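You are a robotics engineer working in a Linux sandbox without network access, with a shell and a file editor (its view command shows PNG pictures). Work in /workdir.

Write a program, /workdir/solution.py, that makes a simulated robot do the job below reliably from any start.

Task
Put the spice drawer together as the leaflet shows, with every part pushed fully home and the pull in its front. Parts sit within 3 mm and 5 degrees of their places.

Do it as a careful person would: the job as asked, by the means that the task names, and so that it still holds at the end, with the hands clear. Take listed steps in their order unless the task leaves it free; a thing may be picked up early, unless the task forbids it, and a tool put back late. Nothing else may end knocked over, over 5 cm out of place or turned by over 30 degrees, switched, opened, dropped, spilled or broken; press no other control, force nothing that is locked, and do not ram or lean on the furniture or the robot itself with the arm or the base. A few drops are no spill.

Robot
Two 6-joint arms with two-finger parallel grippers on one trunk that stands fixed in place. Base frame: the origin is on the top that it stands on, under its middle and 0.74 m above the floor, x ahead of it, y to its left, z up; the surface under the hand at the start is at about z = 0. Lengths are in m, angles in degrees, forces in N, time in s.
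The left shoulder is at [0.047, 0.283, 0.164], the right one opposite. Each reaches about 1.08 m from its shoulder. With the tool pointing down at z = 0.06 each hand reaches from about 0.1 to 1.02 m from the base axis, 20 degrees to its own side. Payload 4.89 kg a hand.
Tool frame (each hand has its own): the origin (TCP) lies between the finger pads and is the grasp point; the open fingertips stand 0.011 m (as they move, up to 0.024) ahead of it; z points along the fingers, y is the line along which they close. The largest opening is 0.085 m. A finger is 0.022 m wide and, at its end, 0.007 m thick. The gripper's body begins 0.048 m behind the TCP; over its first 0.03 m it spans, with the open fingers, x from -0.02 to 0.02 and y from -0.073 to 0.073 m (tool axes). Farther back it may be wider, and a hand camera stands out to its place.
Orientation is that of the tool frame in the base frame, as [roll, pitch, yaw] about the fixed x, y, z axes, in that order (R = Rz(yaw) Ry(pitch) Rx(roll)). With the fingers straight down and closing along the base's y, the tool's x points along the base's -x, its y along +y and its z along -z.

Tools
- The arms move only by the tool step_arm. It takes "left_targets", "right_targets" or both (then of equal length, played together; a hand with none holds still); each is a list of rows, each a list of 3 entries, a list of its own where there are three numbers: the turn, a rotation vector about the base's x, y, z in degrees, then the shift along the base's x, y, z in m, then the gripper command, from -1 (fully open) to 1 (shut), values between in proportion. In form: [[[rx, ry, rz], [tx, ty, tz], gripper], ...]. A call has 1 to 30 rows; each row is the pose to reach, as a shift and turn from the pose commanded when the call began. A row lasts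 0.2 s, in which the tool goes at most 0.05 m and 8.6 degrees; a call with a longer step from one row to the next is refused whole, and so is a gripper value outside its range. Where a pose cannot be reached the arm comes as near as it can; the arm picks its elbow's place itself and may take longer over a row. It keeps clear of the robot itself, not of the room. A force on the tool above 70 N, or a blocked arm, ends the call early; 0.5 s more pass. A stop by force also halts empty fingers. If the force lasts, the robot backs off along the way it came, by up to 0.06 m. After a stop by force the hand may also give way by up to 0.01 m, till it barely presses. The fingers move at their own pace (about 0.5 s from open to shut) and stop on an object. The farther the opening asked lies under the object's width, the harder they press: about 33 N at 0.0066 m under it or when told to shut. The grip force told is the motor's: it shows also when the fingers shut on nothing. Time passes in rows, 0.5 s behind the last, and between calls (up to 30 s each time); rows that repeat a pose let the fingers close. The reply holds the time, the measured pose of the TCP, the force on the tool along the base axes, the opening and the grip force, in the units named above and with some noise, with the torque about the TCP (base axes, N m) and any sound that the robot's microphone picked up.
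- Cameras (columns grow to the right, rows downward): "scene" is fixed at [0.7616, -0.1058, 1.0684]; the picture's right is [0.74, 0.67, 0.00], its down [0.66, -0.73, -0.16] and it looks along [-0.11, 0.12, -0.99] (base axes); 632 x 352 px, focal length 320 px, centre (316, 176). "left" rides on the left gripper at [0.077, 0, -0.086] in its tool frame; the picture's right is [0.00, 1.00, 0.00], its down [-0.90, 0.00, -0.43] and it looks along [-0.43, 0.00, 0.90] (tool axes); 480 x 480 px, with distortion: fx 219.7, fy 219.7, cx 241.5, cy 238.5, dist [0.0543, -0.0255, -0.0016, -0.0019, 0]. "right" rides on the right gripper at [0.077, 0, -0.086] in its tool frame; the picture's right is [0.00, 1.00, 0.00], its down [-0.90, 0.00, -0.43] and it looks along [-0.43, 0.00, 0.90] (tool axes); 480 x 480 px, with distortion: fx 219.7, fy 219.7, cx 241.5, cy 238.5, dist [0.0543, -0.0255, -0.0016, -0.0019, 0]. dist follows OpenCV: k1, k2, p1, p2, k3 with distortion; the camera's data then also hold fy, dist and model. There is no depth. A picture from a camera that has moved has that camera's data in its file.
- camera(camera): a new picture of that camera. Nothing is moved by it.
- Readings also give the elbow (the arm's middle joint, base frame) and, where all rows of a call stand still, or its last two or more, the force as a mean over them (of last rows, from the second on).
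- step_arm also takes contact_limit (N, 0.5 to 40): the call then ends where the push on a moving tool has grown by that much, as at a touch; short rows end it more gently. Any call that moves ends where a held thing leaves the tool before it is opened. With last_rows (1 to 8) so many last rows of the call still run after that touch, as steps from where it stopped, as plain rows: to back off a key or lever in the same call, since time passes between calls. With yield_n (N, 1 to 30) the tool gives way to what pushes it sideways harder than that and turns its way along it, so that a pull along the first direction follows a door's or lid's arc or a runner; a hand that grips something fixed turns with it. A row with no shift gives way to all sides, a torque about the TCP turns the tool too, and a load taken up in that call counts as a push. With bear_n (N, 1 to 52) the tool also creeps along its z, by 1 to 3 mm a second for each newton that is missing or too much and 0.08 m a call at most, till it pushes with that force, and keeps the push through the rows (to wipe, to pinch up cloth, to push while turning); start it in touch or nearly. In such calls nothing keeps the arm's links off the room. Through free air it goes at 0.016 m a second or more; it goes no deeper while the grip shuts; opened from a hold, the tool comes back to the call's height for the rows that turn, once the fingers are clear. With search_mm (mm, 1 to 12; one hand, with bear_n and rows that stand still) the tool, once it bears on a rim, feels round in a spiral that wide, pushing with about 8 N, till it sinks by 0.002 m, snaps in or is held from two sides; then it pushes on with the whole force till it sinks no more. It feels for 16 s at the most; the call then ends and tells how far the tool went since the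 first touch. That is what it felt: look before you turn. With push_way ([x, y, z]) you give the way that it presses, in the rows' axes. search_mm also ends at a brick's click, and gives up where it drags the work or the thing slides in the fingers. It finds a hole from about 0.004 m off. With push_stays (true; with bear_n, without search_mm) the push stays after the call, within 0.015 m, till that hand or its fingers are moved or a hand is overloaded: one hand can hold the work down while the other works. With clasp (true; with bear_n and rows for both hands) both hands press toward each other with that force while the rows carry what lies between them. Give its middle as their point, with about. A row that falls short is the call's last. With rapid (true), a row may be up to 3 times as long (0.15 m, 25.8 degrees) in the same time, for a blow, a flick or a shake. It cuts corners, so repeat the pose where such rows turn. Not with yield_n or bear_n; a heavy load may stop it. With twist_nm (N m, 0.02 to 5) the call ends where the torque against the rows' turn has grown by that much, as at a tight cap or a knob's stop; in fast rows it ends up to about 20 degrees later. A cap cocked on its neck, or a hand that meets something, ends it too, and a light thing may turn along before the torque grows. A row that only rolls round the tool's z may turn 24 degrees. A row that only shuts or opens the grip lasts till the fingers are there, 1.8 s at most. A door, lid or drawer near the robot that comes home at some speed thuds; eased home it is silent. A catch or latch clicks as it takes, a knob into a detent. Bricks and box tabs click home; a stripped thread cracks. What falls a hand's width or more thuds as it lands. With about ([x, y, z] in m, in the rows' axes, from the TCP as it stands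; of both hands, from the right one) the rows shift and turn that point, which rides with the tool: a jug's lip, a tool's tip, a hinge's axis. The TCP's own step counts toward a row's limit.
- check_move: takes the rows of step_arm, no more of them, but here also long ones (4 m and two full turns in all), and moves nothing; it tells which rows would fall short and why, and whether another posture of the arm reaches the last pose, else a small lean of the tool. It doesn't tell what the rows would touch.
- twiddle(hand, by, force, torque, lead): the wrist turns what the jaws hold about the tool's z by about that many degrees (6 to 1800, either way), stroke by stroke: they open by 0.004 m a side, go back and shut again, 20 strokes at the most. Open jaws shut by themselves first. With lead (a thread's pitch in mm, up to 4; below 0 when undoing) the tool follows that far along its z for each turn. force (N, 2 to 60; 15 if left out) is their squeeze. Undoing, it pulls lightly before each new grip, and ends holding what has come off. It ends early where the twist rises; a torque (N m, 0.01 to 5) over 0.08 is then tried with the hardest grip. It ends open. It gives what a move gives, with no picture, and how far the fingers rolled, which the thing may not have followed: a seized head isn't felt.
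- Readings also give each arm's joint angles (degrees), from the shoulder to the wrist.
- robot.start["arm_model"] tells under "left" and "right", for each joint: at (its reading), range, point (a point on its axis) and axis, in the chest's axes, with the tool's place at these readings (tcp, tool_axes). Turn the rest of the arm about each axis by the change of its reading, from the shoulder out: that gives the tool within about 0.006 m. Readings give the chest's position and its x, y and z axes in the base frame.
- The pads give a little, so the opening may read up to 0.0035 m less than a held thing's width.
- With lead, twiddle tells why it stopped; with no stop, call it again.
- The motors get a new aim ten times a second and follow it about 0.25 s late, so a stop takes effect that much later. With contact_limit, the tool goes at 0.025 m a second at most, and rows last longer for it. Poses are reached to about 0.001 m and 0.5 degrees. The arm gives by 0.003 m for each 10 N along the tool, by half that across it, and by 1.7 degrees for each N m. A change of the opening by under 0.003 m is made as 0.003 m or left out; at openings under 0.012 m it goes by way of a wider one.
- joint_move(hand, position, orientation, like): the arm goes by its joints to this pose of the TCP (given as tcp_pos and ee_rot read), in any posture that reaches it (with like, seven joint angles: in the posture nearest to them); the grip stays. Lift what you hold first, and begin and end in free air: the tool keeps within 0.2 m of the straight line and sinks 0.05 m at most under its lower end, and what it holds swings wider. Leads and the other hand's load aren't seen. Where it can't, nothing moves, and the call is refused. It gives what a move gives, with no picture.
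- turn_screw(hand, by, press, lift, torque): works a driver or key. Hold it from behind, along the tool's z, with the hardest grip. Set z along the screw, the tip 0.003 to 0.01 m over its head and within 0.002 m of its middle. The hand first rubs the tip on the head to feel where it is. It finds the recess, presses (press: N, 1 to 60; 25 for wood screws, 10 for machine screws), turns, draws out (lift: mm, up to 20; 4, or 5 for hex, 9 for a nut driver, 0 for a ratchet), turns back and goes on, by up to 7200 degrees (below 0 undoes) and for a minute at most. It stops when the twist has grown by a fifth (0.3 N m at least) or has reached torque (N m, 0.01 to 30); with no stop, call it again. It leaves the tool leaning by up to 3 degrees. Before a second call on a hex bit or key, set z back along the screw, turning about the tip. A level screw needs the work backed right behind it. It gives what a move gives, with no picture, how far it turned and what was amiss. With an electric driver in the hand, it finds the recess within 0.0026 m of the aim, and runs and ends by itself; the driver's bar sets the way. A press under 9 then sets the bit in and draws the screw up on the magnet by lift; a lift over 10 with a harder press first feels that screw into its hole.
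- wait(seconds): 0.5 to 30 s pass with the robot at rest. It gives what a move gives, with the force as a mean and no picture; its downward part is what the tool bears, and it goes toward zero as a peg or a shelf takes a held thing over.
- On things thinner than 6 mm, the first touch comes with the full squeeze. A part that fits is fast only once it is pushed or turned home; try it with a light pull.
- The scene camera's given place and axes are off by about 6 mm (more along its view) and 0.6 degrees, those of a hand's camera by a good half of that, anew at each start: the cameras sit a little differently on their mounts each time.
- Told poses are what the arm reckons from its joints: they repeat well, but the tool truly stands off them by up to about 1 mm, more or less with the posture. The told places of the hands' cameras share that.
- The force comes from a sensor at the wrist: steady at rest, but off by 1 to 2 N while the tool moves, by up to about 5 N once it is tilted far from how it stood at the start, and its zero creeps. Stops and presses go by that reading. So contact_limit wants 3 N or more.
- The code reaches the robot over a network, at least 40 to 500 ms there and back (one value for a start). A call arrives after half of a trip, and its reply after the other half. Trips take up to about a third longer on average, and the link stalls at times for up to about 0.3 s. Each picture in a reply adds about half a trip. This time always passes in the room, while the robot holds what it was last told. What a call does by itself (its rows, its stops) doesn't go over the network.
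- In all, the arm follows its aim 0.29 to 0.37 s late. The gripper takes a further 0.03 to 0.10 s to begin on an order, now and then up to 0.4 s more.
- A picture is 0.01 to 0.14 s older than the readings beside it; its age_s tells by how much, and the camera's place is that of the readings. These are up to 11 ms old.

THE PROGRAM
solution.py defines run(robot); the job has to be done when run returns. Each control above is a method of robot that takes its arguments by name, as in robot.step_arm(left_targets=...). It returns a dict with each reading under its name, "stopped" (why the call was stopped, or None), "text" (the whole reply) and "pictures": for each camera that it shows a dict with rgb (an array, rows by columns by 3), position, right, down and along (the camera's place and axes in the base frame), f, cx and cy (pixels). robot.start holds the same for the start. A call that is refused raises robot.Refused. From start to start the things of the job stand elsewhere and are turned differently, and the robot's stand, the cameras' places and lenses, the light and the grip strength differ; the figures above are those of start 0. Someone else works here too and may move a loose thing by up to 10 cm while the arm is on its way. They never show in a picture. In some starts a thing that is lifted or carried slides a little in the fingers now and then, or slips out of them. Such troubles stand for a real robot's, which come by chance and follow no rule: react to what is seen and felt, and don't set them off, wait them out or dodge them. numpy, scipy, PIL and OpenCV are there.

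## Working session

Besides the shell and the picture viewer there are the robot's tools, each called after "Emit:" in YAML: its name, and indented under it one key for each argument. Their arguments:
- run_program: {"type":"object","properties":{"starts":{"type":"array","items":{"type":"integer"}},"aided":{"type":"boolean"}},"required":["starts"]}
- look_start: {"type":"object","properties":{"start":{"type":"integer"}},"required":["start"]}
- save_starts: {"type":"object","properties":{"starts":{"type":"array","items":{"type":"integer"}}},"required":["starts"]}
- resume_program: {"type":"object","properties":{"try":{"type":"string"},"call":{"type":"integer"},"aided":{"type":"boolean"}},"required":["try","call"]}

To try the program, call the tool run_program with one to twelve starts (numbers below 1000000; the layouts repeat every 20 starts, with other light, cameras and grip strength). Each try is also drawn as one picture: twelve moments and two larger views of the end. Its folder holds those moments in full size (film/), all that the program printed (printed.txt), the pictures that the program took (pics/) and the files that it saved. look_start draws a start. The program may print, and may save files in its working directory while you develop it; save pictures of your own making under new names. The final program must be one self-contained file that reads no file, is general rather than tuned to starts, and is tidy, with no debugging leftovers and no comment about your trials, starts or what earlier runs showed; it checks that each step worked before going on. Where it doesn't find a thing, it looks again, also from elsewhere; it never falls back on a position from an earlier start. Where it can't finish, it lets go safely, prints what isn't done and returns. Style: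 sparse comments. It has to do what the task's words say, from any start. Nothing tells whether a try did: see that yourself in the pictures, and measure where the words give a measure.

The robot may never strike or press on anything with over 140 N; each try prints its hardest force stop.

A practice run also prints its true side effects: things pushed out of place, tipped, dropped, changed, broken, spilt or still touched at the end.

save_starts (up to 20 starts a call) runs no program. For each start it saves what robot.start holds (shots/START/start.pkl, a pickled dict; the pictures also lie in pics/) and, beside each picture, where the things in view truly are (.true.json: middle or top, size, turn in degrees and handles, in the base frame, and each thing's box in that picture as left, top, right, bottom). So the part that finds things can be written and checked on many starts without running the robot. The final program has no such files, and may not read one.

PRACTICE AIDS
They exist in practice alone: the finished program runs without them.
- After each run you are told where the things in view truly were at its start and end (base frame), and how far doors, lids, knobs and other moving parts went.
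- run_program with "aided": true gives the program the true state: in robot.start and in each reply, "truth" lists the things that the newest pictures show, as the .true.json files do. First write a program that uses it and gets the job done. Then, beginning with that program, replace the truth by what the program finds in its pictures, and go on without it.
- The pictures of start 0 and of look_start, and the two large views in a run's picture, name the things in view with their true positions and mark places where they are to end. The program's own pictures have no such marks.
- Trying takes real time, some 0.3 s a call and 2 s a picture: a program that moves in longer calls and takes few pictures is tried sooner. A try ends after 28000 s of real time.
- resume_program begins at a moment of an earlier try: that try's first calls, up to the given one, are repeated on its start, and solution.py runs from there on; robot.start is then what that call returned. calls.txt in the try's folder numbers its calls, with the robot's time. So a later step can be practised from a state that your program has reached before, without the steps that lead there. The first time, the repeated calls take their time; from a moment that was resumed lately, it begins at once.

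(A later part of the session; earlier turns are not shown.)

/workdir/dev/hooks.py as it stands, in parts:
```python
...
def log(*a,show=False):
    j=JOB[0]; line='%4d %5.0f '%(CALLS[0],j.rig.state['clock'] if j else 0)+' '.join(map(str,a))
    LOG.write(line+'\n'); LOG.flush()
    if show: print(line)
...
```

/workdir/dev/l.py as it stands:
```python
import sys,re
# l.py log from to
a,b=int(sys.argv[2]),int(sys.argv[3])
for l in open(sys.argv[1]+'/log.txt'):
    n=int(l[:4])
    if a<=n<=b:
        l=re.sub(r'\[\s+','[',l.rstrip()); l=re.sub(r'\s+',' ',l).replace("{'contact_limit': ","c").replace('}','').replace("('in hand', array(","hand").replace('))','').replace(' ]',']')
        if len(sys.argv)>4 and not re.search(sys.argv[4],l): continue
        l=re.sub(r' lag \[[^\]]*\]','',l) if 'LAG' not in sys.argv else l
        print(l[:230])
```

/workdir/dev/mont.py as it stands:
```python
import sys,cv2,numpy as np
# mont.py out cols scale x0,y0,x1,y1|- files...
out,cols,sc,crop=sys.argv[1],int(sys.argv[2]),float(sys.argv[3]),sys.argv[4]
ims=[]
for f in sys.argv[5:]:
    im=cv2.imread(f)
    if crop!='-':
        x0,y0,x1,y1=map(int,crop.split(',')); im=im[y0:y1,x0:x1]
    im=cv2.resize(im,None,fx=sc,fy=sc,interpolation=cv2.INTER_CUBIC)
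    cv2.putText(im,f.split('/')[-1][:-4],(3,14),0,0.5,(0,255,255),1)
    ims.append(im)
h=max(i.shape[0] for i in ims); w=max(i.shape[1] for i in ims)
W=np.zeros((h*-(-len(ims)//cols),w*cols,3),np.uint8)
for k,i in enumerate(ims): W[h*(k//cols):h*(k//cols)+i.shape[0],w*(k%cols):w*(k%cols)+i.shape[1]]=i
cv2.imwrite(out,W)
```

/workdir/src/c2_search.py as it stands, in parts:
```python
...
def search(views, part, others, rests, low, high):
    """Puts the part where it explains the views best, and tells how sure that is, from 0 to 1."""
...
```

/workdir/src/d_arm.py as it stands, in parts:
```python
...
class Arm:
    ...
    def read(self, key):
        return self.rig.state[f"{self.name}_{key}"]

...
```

View /workdir/v/a.png

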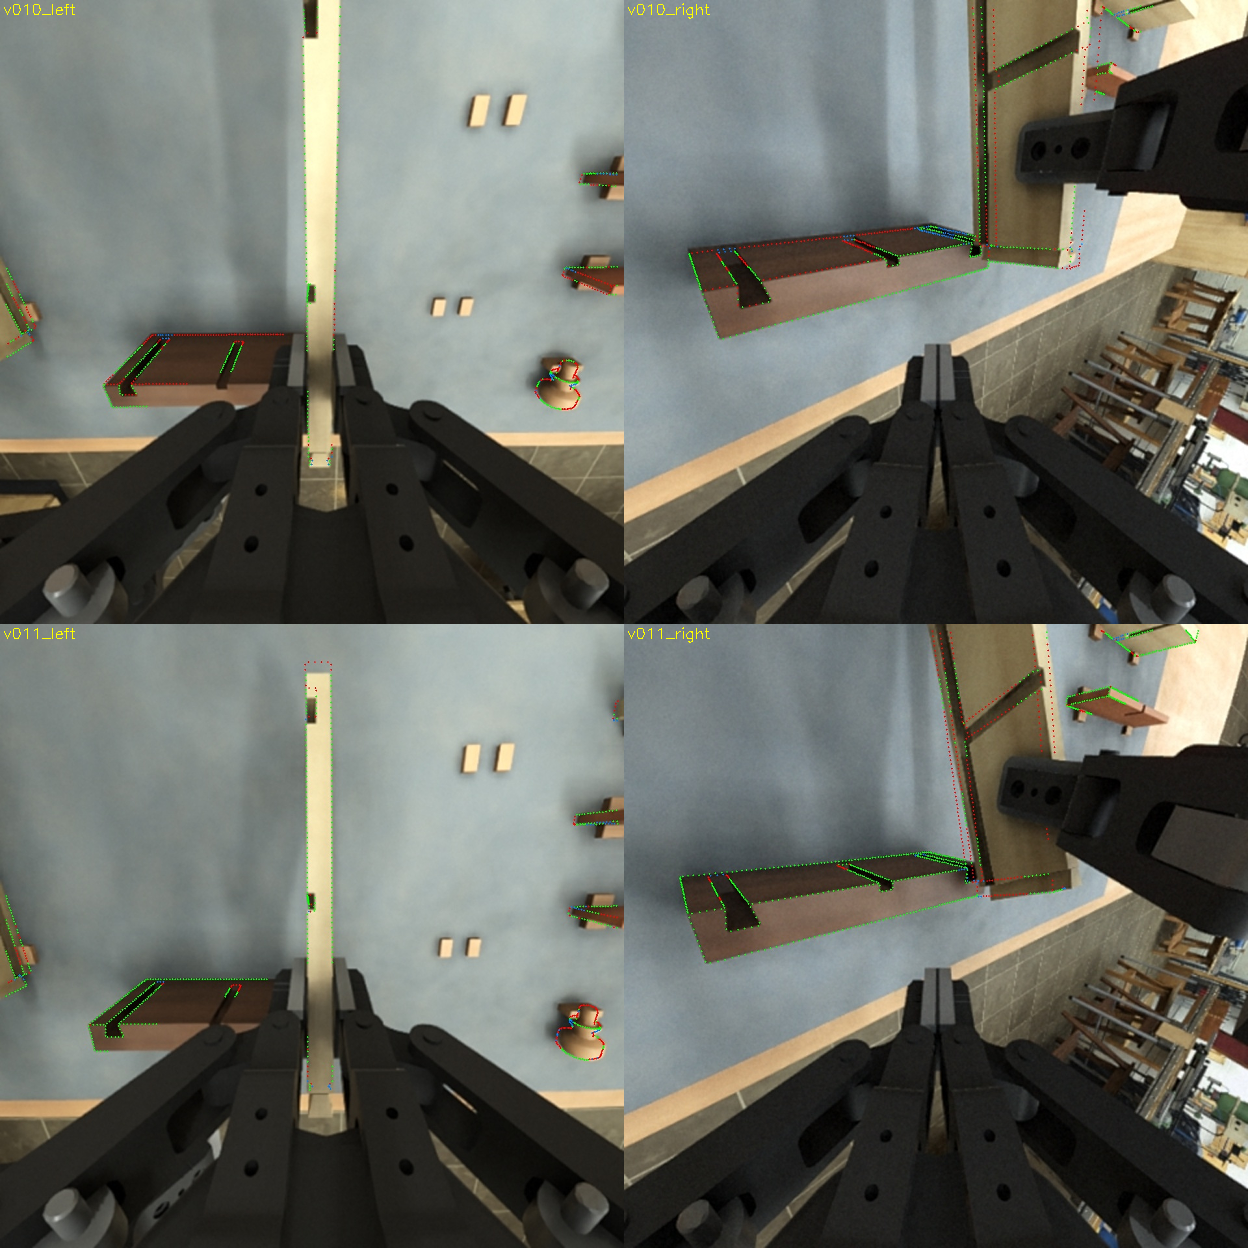

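```bash
cd /workdir; grep -n "INSTALL" runs/031_start41/log.txt; python3 dev/l.py runs/031_start41 60 245 "look|side \[|slat \[|TRUE|stopped|INSTALL" | cut -c1-170 | awk 'BEGIN{ORS=""} / look |INSTALL|TRUE|stopped/{print "\n"} {print " " $0}' | sed -E 's/ [0-9]+ [0-9]+ (right side|left side|first slat|second slat|third slat) \[/ ;\1[/g' | sed -E 's/\| (first|second|third) slat [0-9./]+ ?//g; s/-0\. /0 /g' | cut -c1-420 | tail -42
```

```text
28:  23    55 INSTALL right side
57:  42   104 INSTALL left side
87:  61   135 INSTALL first slat
143:  91   192 INSTALL second slat
201: 123   248 INSTALL third slat
276: 157   304 INSTALL back
369: 212   400 INSTALL long divider
413: 234   440 INSTALL short divider
  123 248 INSTALL third slat
  126 256 look 25 third slat 0.85/137  ;third slat[-95.23 -300.14 17.81 -0.08 -0.06 3.01]
  130 262 TRUE cedar bottom slat [455. -255. 37.] yaw 93.0 tilt 0
  130 262 TRUE cedar bottom slat [586. 46. 17.] yaw 91.0 tilt 0
  134 270 look 26 front 0.86/69 | right side 0.86/161 | left side 0.87/381  ;right side[-0.22 -0.22 -0.03 -0.13 -0.06 -0.47]  ;left side[0.03 -0.22 0.03 -0.15 0.03 0.03]  ;first slat[-0.34 0.91 -0.01 0.01 0. -0.1]  ;second slat[0.87 0.25 -0.03 0.07 -0.01 0.02]
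  138 277 look 27 front 0.79/146 | right side 0.83/108 | left side 0.86/267  ;right side[0.25 -0.13 -0.04 0. -0.03 -0.37]  ;left side[-0.1 -0.93 -0.03 -0.14 -0.01 0.28]  ;first slat[-0.34 0.91 0. 0. 0. -0.1]  ;second slat[0.24 0.25 0.05 -0.06 0.02 -0.]
  140 280 TRUE cedar bottom slat [424. 46. 16.] yaw 90.0 tilt 0
  140 282 r 19 c9 at [423.8 44.9 31.5] F [-1.4 -0.3 -0.1] M [0.05 -0.04 -0.02] w 48.0 part [-66.11 1.01 -0.88 -0.04 0.4 -0.2] stopped in row 11 (right hand): the force on 
  142 282 look 28 front 0.63/149 | right side 0.86/110 | left side 0.81/288  ;right side[-0.19 -0.07 -0.01 0. 0.03 -0.93]  ;left side[-0.04 -1.09 -0.02 -0.16 -0.08 0.28]  ;first slat[-0.34 0.91 0. 0. 0. -0.1]  ;second slat[-0.12 0.38 0.02 -0.02 0.01 -0.15]
  143 282 TRUE cedar bottom slat [412. 43. 16.] yaw 87.0 tilt 0
  145 285 look 29 front 0.59/150 | right side 0.95/99 | left side 0.82/277  ;right side[-0.06 -0.11 -0.03 0. -0.01 -0.65]  ;left side[0.07 -0.8 -0.03 -0.02 -0.03 0.47]  ;first slat[-0.34 0.91 0 0 0. -0.1]  ;second slat[-0.15 0.43 0.04 0.02 -0.02 -0.18]
  147 288 TRUE cedar bottom slat [451. 45. 17.] yaw 90.0 tilt 0
  149 292 look 30 front 0.80/148 | right side 0.88/140 | left side 0.88/295  ;right side[-0.05 0 -0.04 0.06 -0.08 -2.15]  ;left side[0.06 -0.48 -0.05 -0.14 -0.02 0.08]  ;first slat[-0.34 0.91 0. 0 0 -0.1]  ;second slat[-0.13 0.51 0.08 0.01 0.03 -0.05]
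  153 297 TRUE cedar bottom slat [467. 45. 15.] yaw 90.0 tilt 3
  154 300 TRUE cedar bottom slat [497. 44. 15.] yaw 91.0 tilt 3
  154 300 TRUE cedar bottom slat [544. 47. 18.] yaw 91.0 tilt 1
  157 304 look 31 front 0.91/315 | right side 0.98/286 | left side 0.92/375  ;right side[-0.11 -0.05 0.02 -0.09 0.04 -2.3]  ;left side[0.13 -0.18 0.02 -0.07 0.01 0.18]  ;first slat[-0.37 0.91 0 -0.01 0. 0.11]  ;second slat[0.22 0.68 -0.02 0.01 -0.01 -0.06]  ;third slat[-0.2 1.54 0.17 -0.07 -0.1 0.22]
  157 304 INSTALL back
  170 327 look 32 front 0.94/369 | right side 0.93/508 | left side 0.94/468  ;right side[-0.15 0.04 -0.01 0.01 0.03 -0.76]  ;left side[-0.23 -0.17 0 -0.16 0. 1.93]  ;first slat[-0.88 0.91 0.01 0.05 -0.01 -0.13]  ;second slat[0.81 0.65 -0.01 0. 0 0.08]  ;third slat[-0.01 1.39 -0.07 0 0.05 0.09]
  179 343 look 33 front 0.96/373 | right side 0.95/492 | left side 0.95/476  ;right side[-0.3 0.03 0. 0.02 0.03 -1.89]  ;left side[0.14 -0.43 0 -0.26 -0.03 0.55]  ;first slat[-0.69 0.91 0.01 -0.02 0 -0.01]  ;second slat[0.87 0.59 0 0. 0 0.2]  ;third slat[0.05 1.47 -0.05 -0.05 0.03 0.75]
  188 360 look 34 front 0.94/378 | right side 0.92/510 | left side 0.91/474  ;right side[-0.11 0.03 -0.01 0.08 -0.01 -0.91]  ;left side[-0.15 -0.22 -0.03 -0.16 -0.01 1.64]  ;first slat[-0.98 0.91 0.01 0.03 0 -0.19]  ;second slat[0.81 0.47 0. 0 0 0.19]  ;third slat[0.05 1.14 -0.05 -0.03 0.03 0.43]
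  191 368 look 35 back 0.97/184
  195 373 TRUE ash drawer back [440. 335. 51.] yaw 90.0 tilt 0
  196 374 TRUE ash drawer back [463. 42. 102.] yaw 91.0 tilt 0
  199 381 look 36 front 0.93/355 | right side 0.89/583 | left side 0.83/438 | back 0.81/305  ;right side[-0.13 -0.17 0.07 -0.02 0.05 -0.75]  ;left side[-0.19 -0.25 -0.01 -0.21 -0.03 1.71]  ;first slat[-0.73 0.91 0.02 0. -0.01 0.09]  ;second slat[0.82 0.35 0. -0.01 0. 0.82]  ;third slat[-0.12 1.09 -0.03 -0.13 0. -0.12]
  200 381 TRUE ash drawer back [463. 43. 88.] yaw 91.0 tilt 0
  204 387 look 37 front 0.93/303 | right side 0.91/541 | left side 0.91/413 | back 0.80/279  ;right side[0.02 -0.2 0.06 -0.03 0.04 -0.78]  ;left side[-0.29 -0.13 0. -0.13 0.01 1.74]  ;first slat[-0.66 0.91 0.02 0.02 -0.01 0.13]  ;second slat[1.01 0.18 0. -0.01 0. 1.]  ;third slat[0.02 1.06 -0.04 -0.14 0.01 0.14]
  207 392 TRUE ash drawer back [463. 43. 36.] yaw 91.0 tilt 0
  212 400 look 38 front 0.92/320 | right side 0.89/564 | left side 0.94/451 | back 0.87/266  ;right side[-0.08 -0.15 0.03 0.01 0.01 -0.76]  ;left side[-0.21 -0.03 0. -0.11 -0.01 1.8]  ;first slat[-0.64 0.91 0.01 0.01 0 0.07]  ;second slat[1.1 -0.05 0. 0 0. 0.68]  ;third slat[-0.11 1.05 -0.01 -0.06 0. 0.35]
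  212 400 INSTALL long divider
  216 411 look 39 long divider 0.90/195
  220 416 TRUE long cherry divider [500. 346. 43.] yaw 90.0 tilt 0
  221 417 TRUE long cherry divider [539. 44. 100.] yaw 1.0 tilt 0
  224 425 look 40 front 0.88/238 | right side 0.81/382 | left side 0.86/501 | back 0.96/137 | long divider   ;right side[-0.13 -0.12 0.02 -0.02 0.02 -0.8]  ;left side[-0.14 -0.03 -0.03 -0.09 -0.06 1.75]  ;first slat[-1. 0.91 0.01 -0.04 0 0.38]  ;second slat[1.13 0.17 -0.01 0 0 0.54]  ;third slat[-0.18 0.79 0.01 -0.03 0 0.08]
  225 425 TRUE long cherry divider [540. 45. 88.] yaw 2.0 tilt 0
  226 428 TRUE long cherry divider [540. 45. 81.] yaw 2.0 tilt 0
  229 433 TRUE long cherry divider [541. 45. 40.] yaw 2.0 tilt 0
  234 440 look 41 front 0.86/328 | right side 0.79/508 | left side 0.88/523 | back 0.97/129 | long divider   ;right side[-0.28 -0.36 0.01 -0.03 -0.04 -0.77]  ;left side[-0.24 -0.12 -0.03 -0.12 -0.05 1.79]  ;first slat[-0.8 0.91 0.01 0. 0 0.29]  ;second slat[1.09 0.17 -0.01 -0.01 0 0.41]  ;third slat[0.03 0.02 0.01 -0.02 0 0.38]
  234 440 INSTALL short divider
  237 449 look 42 short divider 0.91/246
  241 454 TRUE short cherry divider [560. 335. 44.] yaw 90.0 tilt 0
  242 457 l 29 at [559. 299.8 150.2] F [0.4 0. 0.8] M [-0.02 0.06 -0.01] w 0.0 stopped in row 5 (left hand): the held thing left the tool; the commanded pose is now the me
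```

```bash
cd /workdir; python3 dev/l.py runs/031_start41 131 157 . | grep -v -E "(first|second) slat \[" | sed -E 's/\| (first|second) slat [0-9./]+ ?//g' | cut -c1-190; cd runs/031_start41;  python3 ../../dev/mont.py ../../v/a.png 2 0.65 - v029_left.jpg v029_right.jpg v030_left.jpg v030_right.jpg
```

```text
 131 266 r 14 at [406.6 45.1 36.1] F [-0.1 -0.5 -0.1] M [0.06 -0.02 0.] w 48.0 part [-83.04 0.94 2.39 -0.16 -0.17 0.29]
 132 270 l 15 at [507.7 145.8 108.4] F [-0.9 -0.7 0.8] M [0.17 -0.06 0.07] w 0.0
 134 270 look 26 front 0.86/69 | right side 0.86/161 | left side 0.87/381 | third slat 0.82/245
 134 270 front [69.39 1.1 8.88 -0.07 -0.1 0.57]
 134 270 right side [-0.22 -0.22 -0.03 -0.13 -0.06 -0.47]
 134 270 left side [0.03 -0.22 0.03 -0.15 0.03 0.03]
 134 270 third slat hand[-1.09, -0.53, -0.07, 0.13, -0. , 0.13]
 135 275 l 17 at [650.7 45.5 57.2] F [0. -0.2 0.8] M [0.02 -0.01 0.] w 0.0
 136 277 l 6 at [641.8 45.9 57.7] F [0.3 0. 0.4] M [0. 0.04 -0.01] w 0.0
 138 277 look 27 front 0.79/146 | right side 0.83/108 | left side 0.86/267 | third slat 0.94/113
 138 277 front [69.04 2.2 8.9 0.03 -0.06 0.52]
 138 277 right side [0.25 -0.13 -0.04 0. -0.03 -0.37]
 138 277 left side [-0.1 -0.93 -0.03 -0.14 -0.01 0.28]
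 138 277 third slat hand[-0.73, -0.46, -0.38, 0.15, 0.07, 0.14]
 139 280 r 4 at [413.1 43. 32.2] F [-0.4 0.1 -0.5] M [-0.01 -0.06 -0.01] w 48.0 part [-76.66 -0.92 -0.17 -0.24 0. -3.5]
 140 280 TRUE cedar bottom slat [424. 46. 16.] yaw 90.0 tilt 0
 140 282 r 19 c9 at [423.8 44.9 31.5] F [-1.4 -0.3 -0.1] M [0.05 -0.04 -0.02] w 48.0 part [-66.11 1.01 -0.88 -0.04 0.4 -0.2] stopped in row 11 (right hand): the force on the tool changed by 
 142 282 look 28 front 0.63/149 | right side 0.86/110 | left side 0.81/288 | third slat 0.89/115
 142 282 front [72.67 2.52 8.91 0.04 -0.02 0.3]
 142 282 right side [-0.19 -0.07 -0.01 0. 0.03 -0.93]
 142 282 left side [-0.04 -1.09 -0.02 -0.16 -0.08 0.28]
 142 282 third slat hand[-0.81, -0.46, -0.4 , 0.13, 0.11, 0.16]
 143 282 TRUE cedar bottom slat [412. 43. 16.] yaw 87.0 tilt 0
 143 285 r 5 at [411.7 41.8 31.6] F [0.2 -0.5 -0.4] M [0.08 0.01 -0.01] w 48.0 part [-81.81 -3.28 -0.8 -0.31 -0.15 -3.14]
 145 285 look 29 front 0.59/150 | right side 0.95/99 | left side 0.82/277 | third slat 0.95/113
 145 285 front [72.54 2.34 8.9 0.06 -0.04 0.14]
 145 285 right side [-0.06 -0.11 -0.03 0. -0.01 -0.65]
 145 285 left side [0.07 -0.8 -0.03 -0.02 -0.03 0.47]
 145 285 third slat hand[-0.7 , -0.45, -0.43, 0.14, 0.08, 0.13]
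 146 288 r 4 at [415.8 44. 31.7] F [-0.2 -0.5 -0.2] M [0.06 -0.04 -0.01] w 48.0 part [-77.21 -1.44 -0.53 -0.34 -0.2 -3.49]
 147 288 TRUE cedar bottom slat [451. 45. 17.] yaw 90.0 tilt 0
 147 292 r 19 c9 at [450.6 43.4 32.5] F [-0.6 -0.3 0.4] M [-0.04 -0.1 -0.02] w 48.0 part [-42.58 -2.04 0.25 -0.33 0.2 0.21]
 149 292 look 30 front 0.80/148 | right side 0.88/140 | left side 0.88/295 | third slat 0.90/112
 149 292 front [72.46 2.23 9.06 0.05 -0.13 0.71]
 149 292 right side [-0.05 -0. -0.04 0.06 -0.08 -2.15]
 149 292 left side [0.06 -0.48 -0.05 -0.14 -0.02 0.08]
 149 292 third slat hand[-0.33, -0.4 , -0.44, 0.26, 0.22, 0.2]
 150 294 r 1 at [450.6 43.7 31.5] F [-0.8 0. 0.] M [-0.01 -0.11 -0.02] w 57.6
 151 296 r 4 at [410.2 43. 56.5] F [0.2 -0.1 -0.7] M [0.02 0.02 0.] w 57.6
 152 297 r 1 at [410.3 42.9 56.2] F [0.5 -0.2 -0.8] M [0.04 0.07 -0.01] w 0.0
 153 297 TRUE cedar bottom slat [467. 45. 15.] yaw 90.0 tilt 3
 153 300 r 10 c10 at [434.4 42.4 35.8] F [-0.1 -0.1 -0.4] M [0.01 -0.01 -0.01] w 0.0
 154 300 TRUE cedar bottom slat [497. 44. 15.] yaw 91.0 tilt 3
 154 300 TRUE cedar bottom slat [544. 47. 18.] yaw 91.0 tilt 1
 154 302 r 10 c10 at [463. 42.9 35.7] F [-9.1 0. 0.] M [0.01 0.17 0.02] w 0.0
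 155 304 r 7 at [450.1 42.3 103.5] F [-0.3 0. -0.7] M [0. -0.05 -0.02] w 0.0
 157 304 look 31 front 0.91/315 | right side 0.98/286 | left side 0.92/375 | third slat 0.94/91
 157 304 front [72.93 2.09 9.03 0.09 -0.09 0.71]
 157 304 right side [-0.11 -0.05 0.02 -0.09 0.04 -2.3]
 157 304 left side [0.13 -0.18 0.02 -0.07 0.01 0.18]
 157 304 third slat [-0.2 1.54 0.17 -0.07 -0.1 0.22]
 157 304 SAVED s157
 157 304 INSTALL back
```

View /workdir/v/a.png

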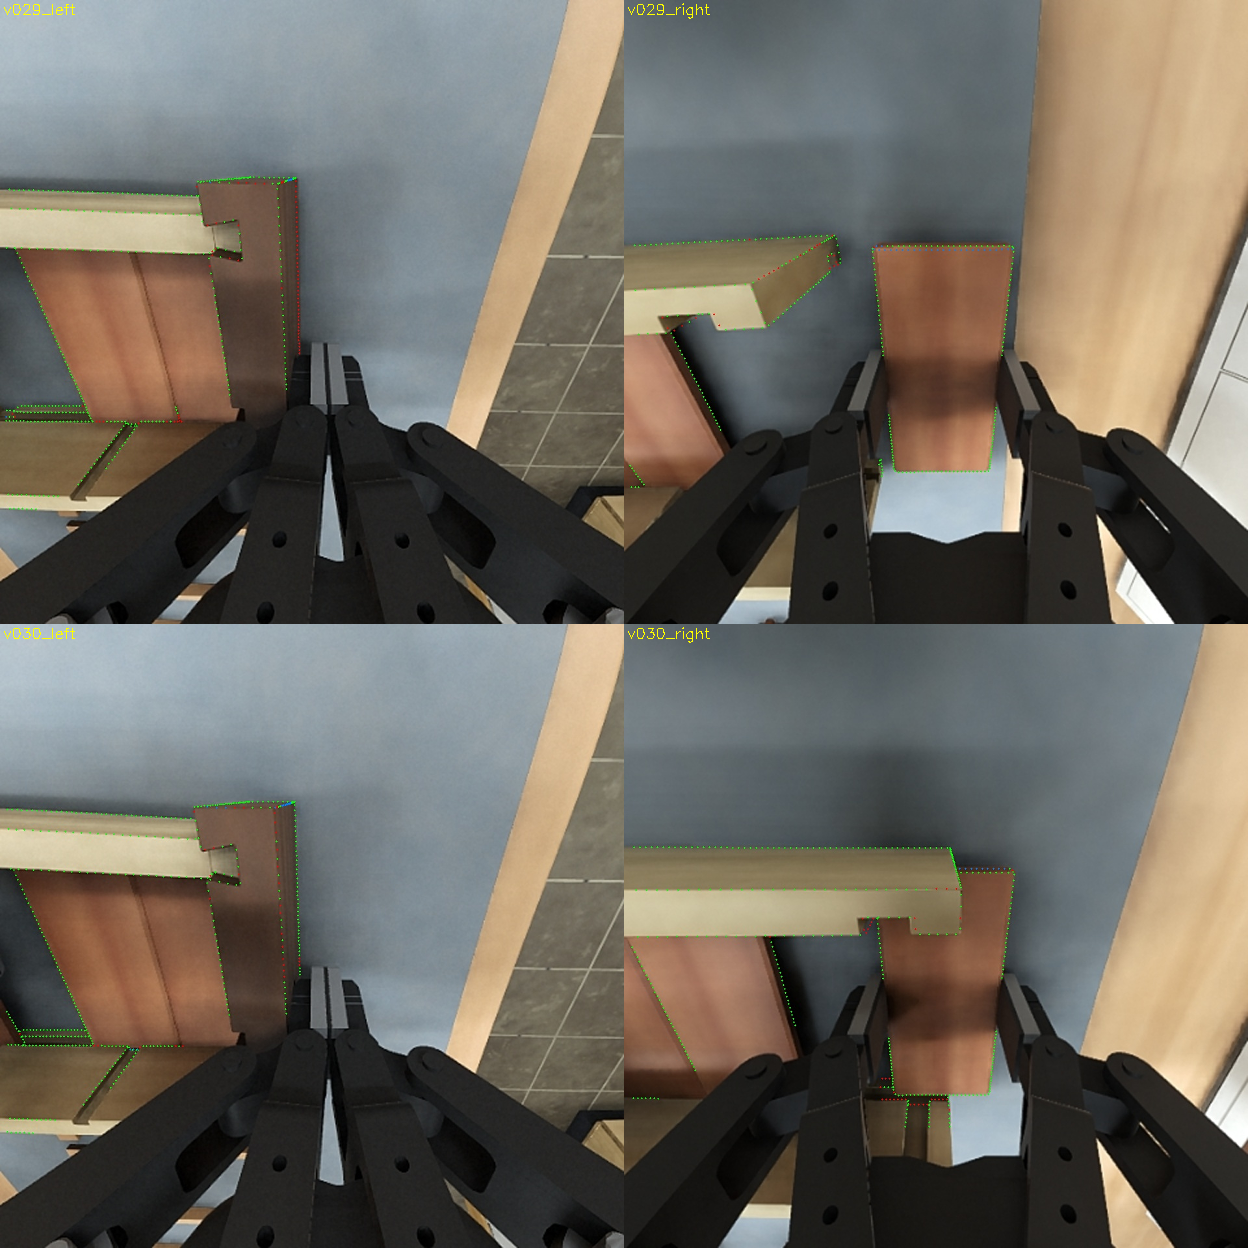

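```bash
cd /workdir; for r in 40 42 45 48; do echo "== $r"; python3 - <<E
import re
L=open('runs/031_start$r/log.txt').read().split('\n')
out=[]
for i,l in enumerate(L):
    if 'INSTALL' in l: out.append('\n'+l[:4]+' '+l.split('INSTALL')[1][:8]+':')
    if 'stopped' in l: out.append('STOP')
    m=re.search(r'(right|left) side \[(.*)\]',l)
    if m and 'search' not in l:
        v=m.group(2).split()
        if abs(float(v[0]))<9: out.append(('(' if m.group(1)=='right' else '')+'%.1f'%(float(v[5])*(-1 if m.group(1)=='right' else 1))+(')' if m.group(1)=='left' else ''))
print(' '.join(out))
E
done
```

```text
== 40

  23  right s: (0.5 
  42  left si: (0.3 (-0.1 0.4) 
  61  first s: (0.1 0.2) (-0.2 0.2) (0.2 0.3) (-0.2 0.3) 
  91  second : (0.0 0.0) (-0.2 -0.0) (0.2 0.5) (-0.2 0.5) 
 119  third s: (0.0 0.2) (-0.3 0.2) (0.1 0.2) (-0.2 0.3) 
 146  back: (-0.1 0.2) (-0.1 0.3) 
 166  long di: (-0.1 0.3) (-0.2 0.7) 
 187  short d: (-0.3 0.9) STOP (-0.3 0.9) STOP (-0.0 1.5) (-0.1 1.5) 
 221  pull: (-0.1 1.3) (-0.0 1.4) (-0.4 1.6) (-0.6 1.9)
== 42

  23  right s: (-0.2 
  42  left si: (-0.4 (-0.8 0.3) 
  61  first s: (0.6 0.2) (0.8 -0.1) (0.5 0.2) (0.4 0.0) STOP (0.3 0.2) STOP (0.2 0.0) 
 105  second : (0.2 0.1) (0.1 -0.1) STOP (3.0 -1.6) (2.7 -1.6) (2.8 -1.6) (1.4 -0.2) 
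 144  third s: (1.3 -0.3) (1.2 -0.2) (1.0 0.1) (1.2 -0.1) 
 175  back: (1.2 -0.0) (1.1 -0.0) 
 195  long di: (1.1 -0.1) (1.2 -0.1) 
 216  short d: (1.2 0.1) STOP (1.1 0.3) STOP (1.1 0.7) 
 245  pull: (1.1 0.6) (1.0 0.5) STOP (0.6 1.1) (0.5 1.2)
== 45

  23  right s: (0.1 
  42  left si: (0.1 (-0.2 0.4) 
  61  first s: (0.0 0.1) (-0.2 0.3) (1.5 -1.4) (-0.1 0.1) 
  91  second : (0.0 -0.1) (-0.1 -0.1) (0.7 -0.1) STOP (0.2 0.2) 
 120  third s: (0.3 -0.1) (0.1 0.1) (1.6 -1.0) STOP (1.3 -0.6) 
 151  back: (1.2 -0.5) (1.3 -0.6) 
 174  long di: (1.3 -0.6) (1.5 -0.8) 
 195  short d: (1.5 -0.6) (1.5 -0.7) 
 216  pull: (1.5 -0.9) (1.6 -0.8) (0.7 -0.0) (0.3 0.4)
== 48

  23  right s: (0.2 
  42  left si: (0.1 (-0.2 1.2) 
  61  first s: (-0.2 1.1) (-0.3 1.1) (-0.0 0.9) (-0.1 0.4) 
  91  second : (0.3 -0.0) (-0.2 0.3) (-0.2 0.7) (0.0 0.2) 
 119  third s: (0.1 -0.0) (-0.1 0.2) (0.2 0.4) (0.1 0.3) 
 146  back: (0.0 0.2) (-0.2 0.4) 
 166  long di: (-0.1 0.3) (-0.0 0.3) 
 188  short d: (-0.1 0.4) STOP (0.0 0.4) STOP (0.0 0.3) STOP (-0.1 0.5) STOP (-0.0 0.9) STOP (0.0 0.9)
```

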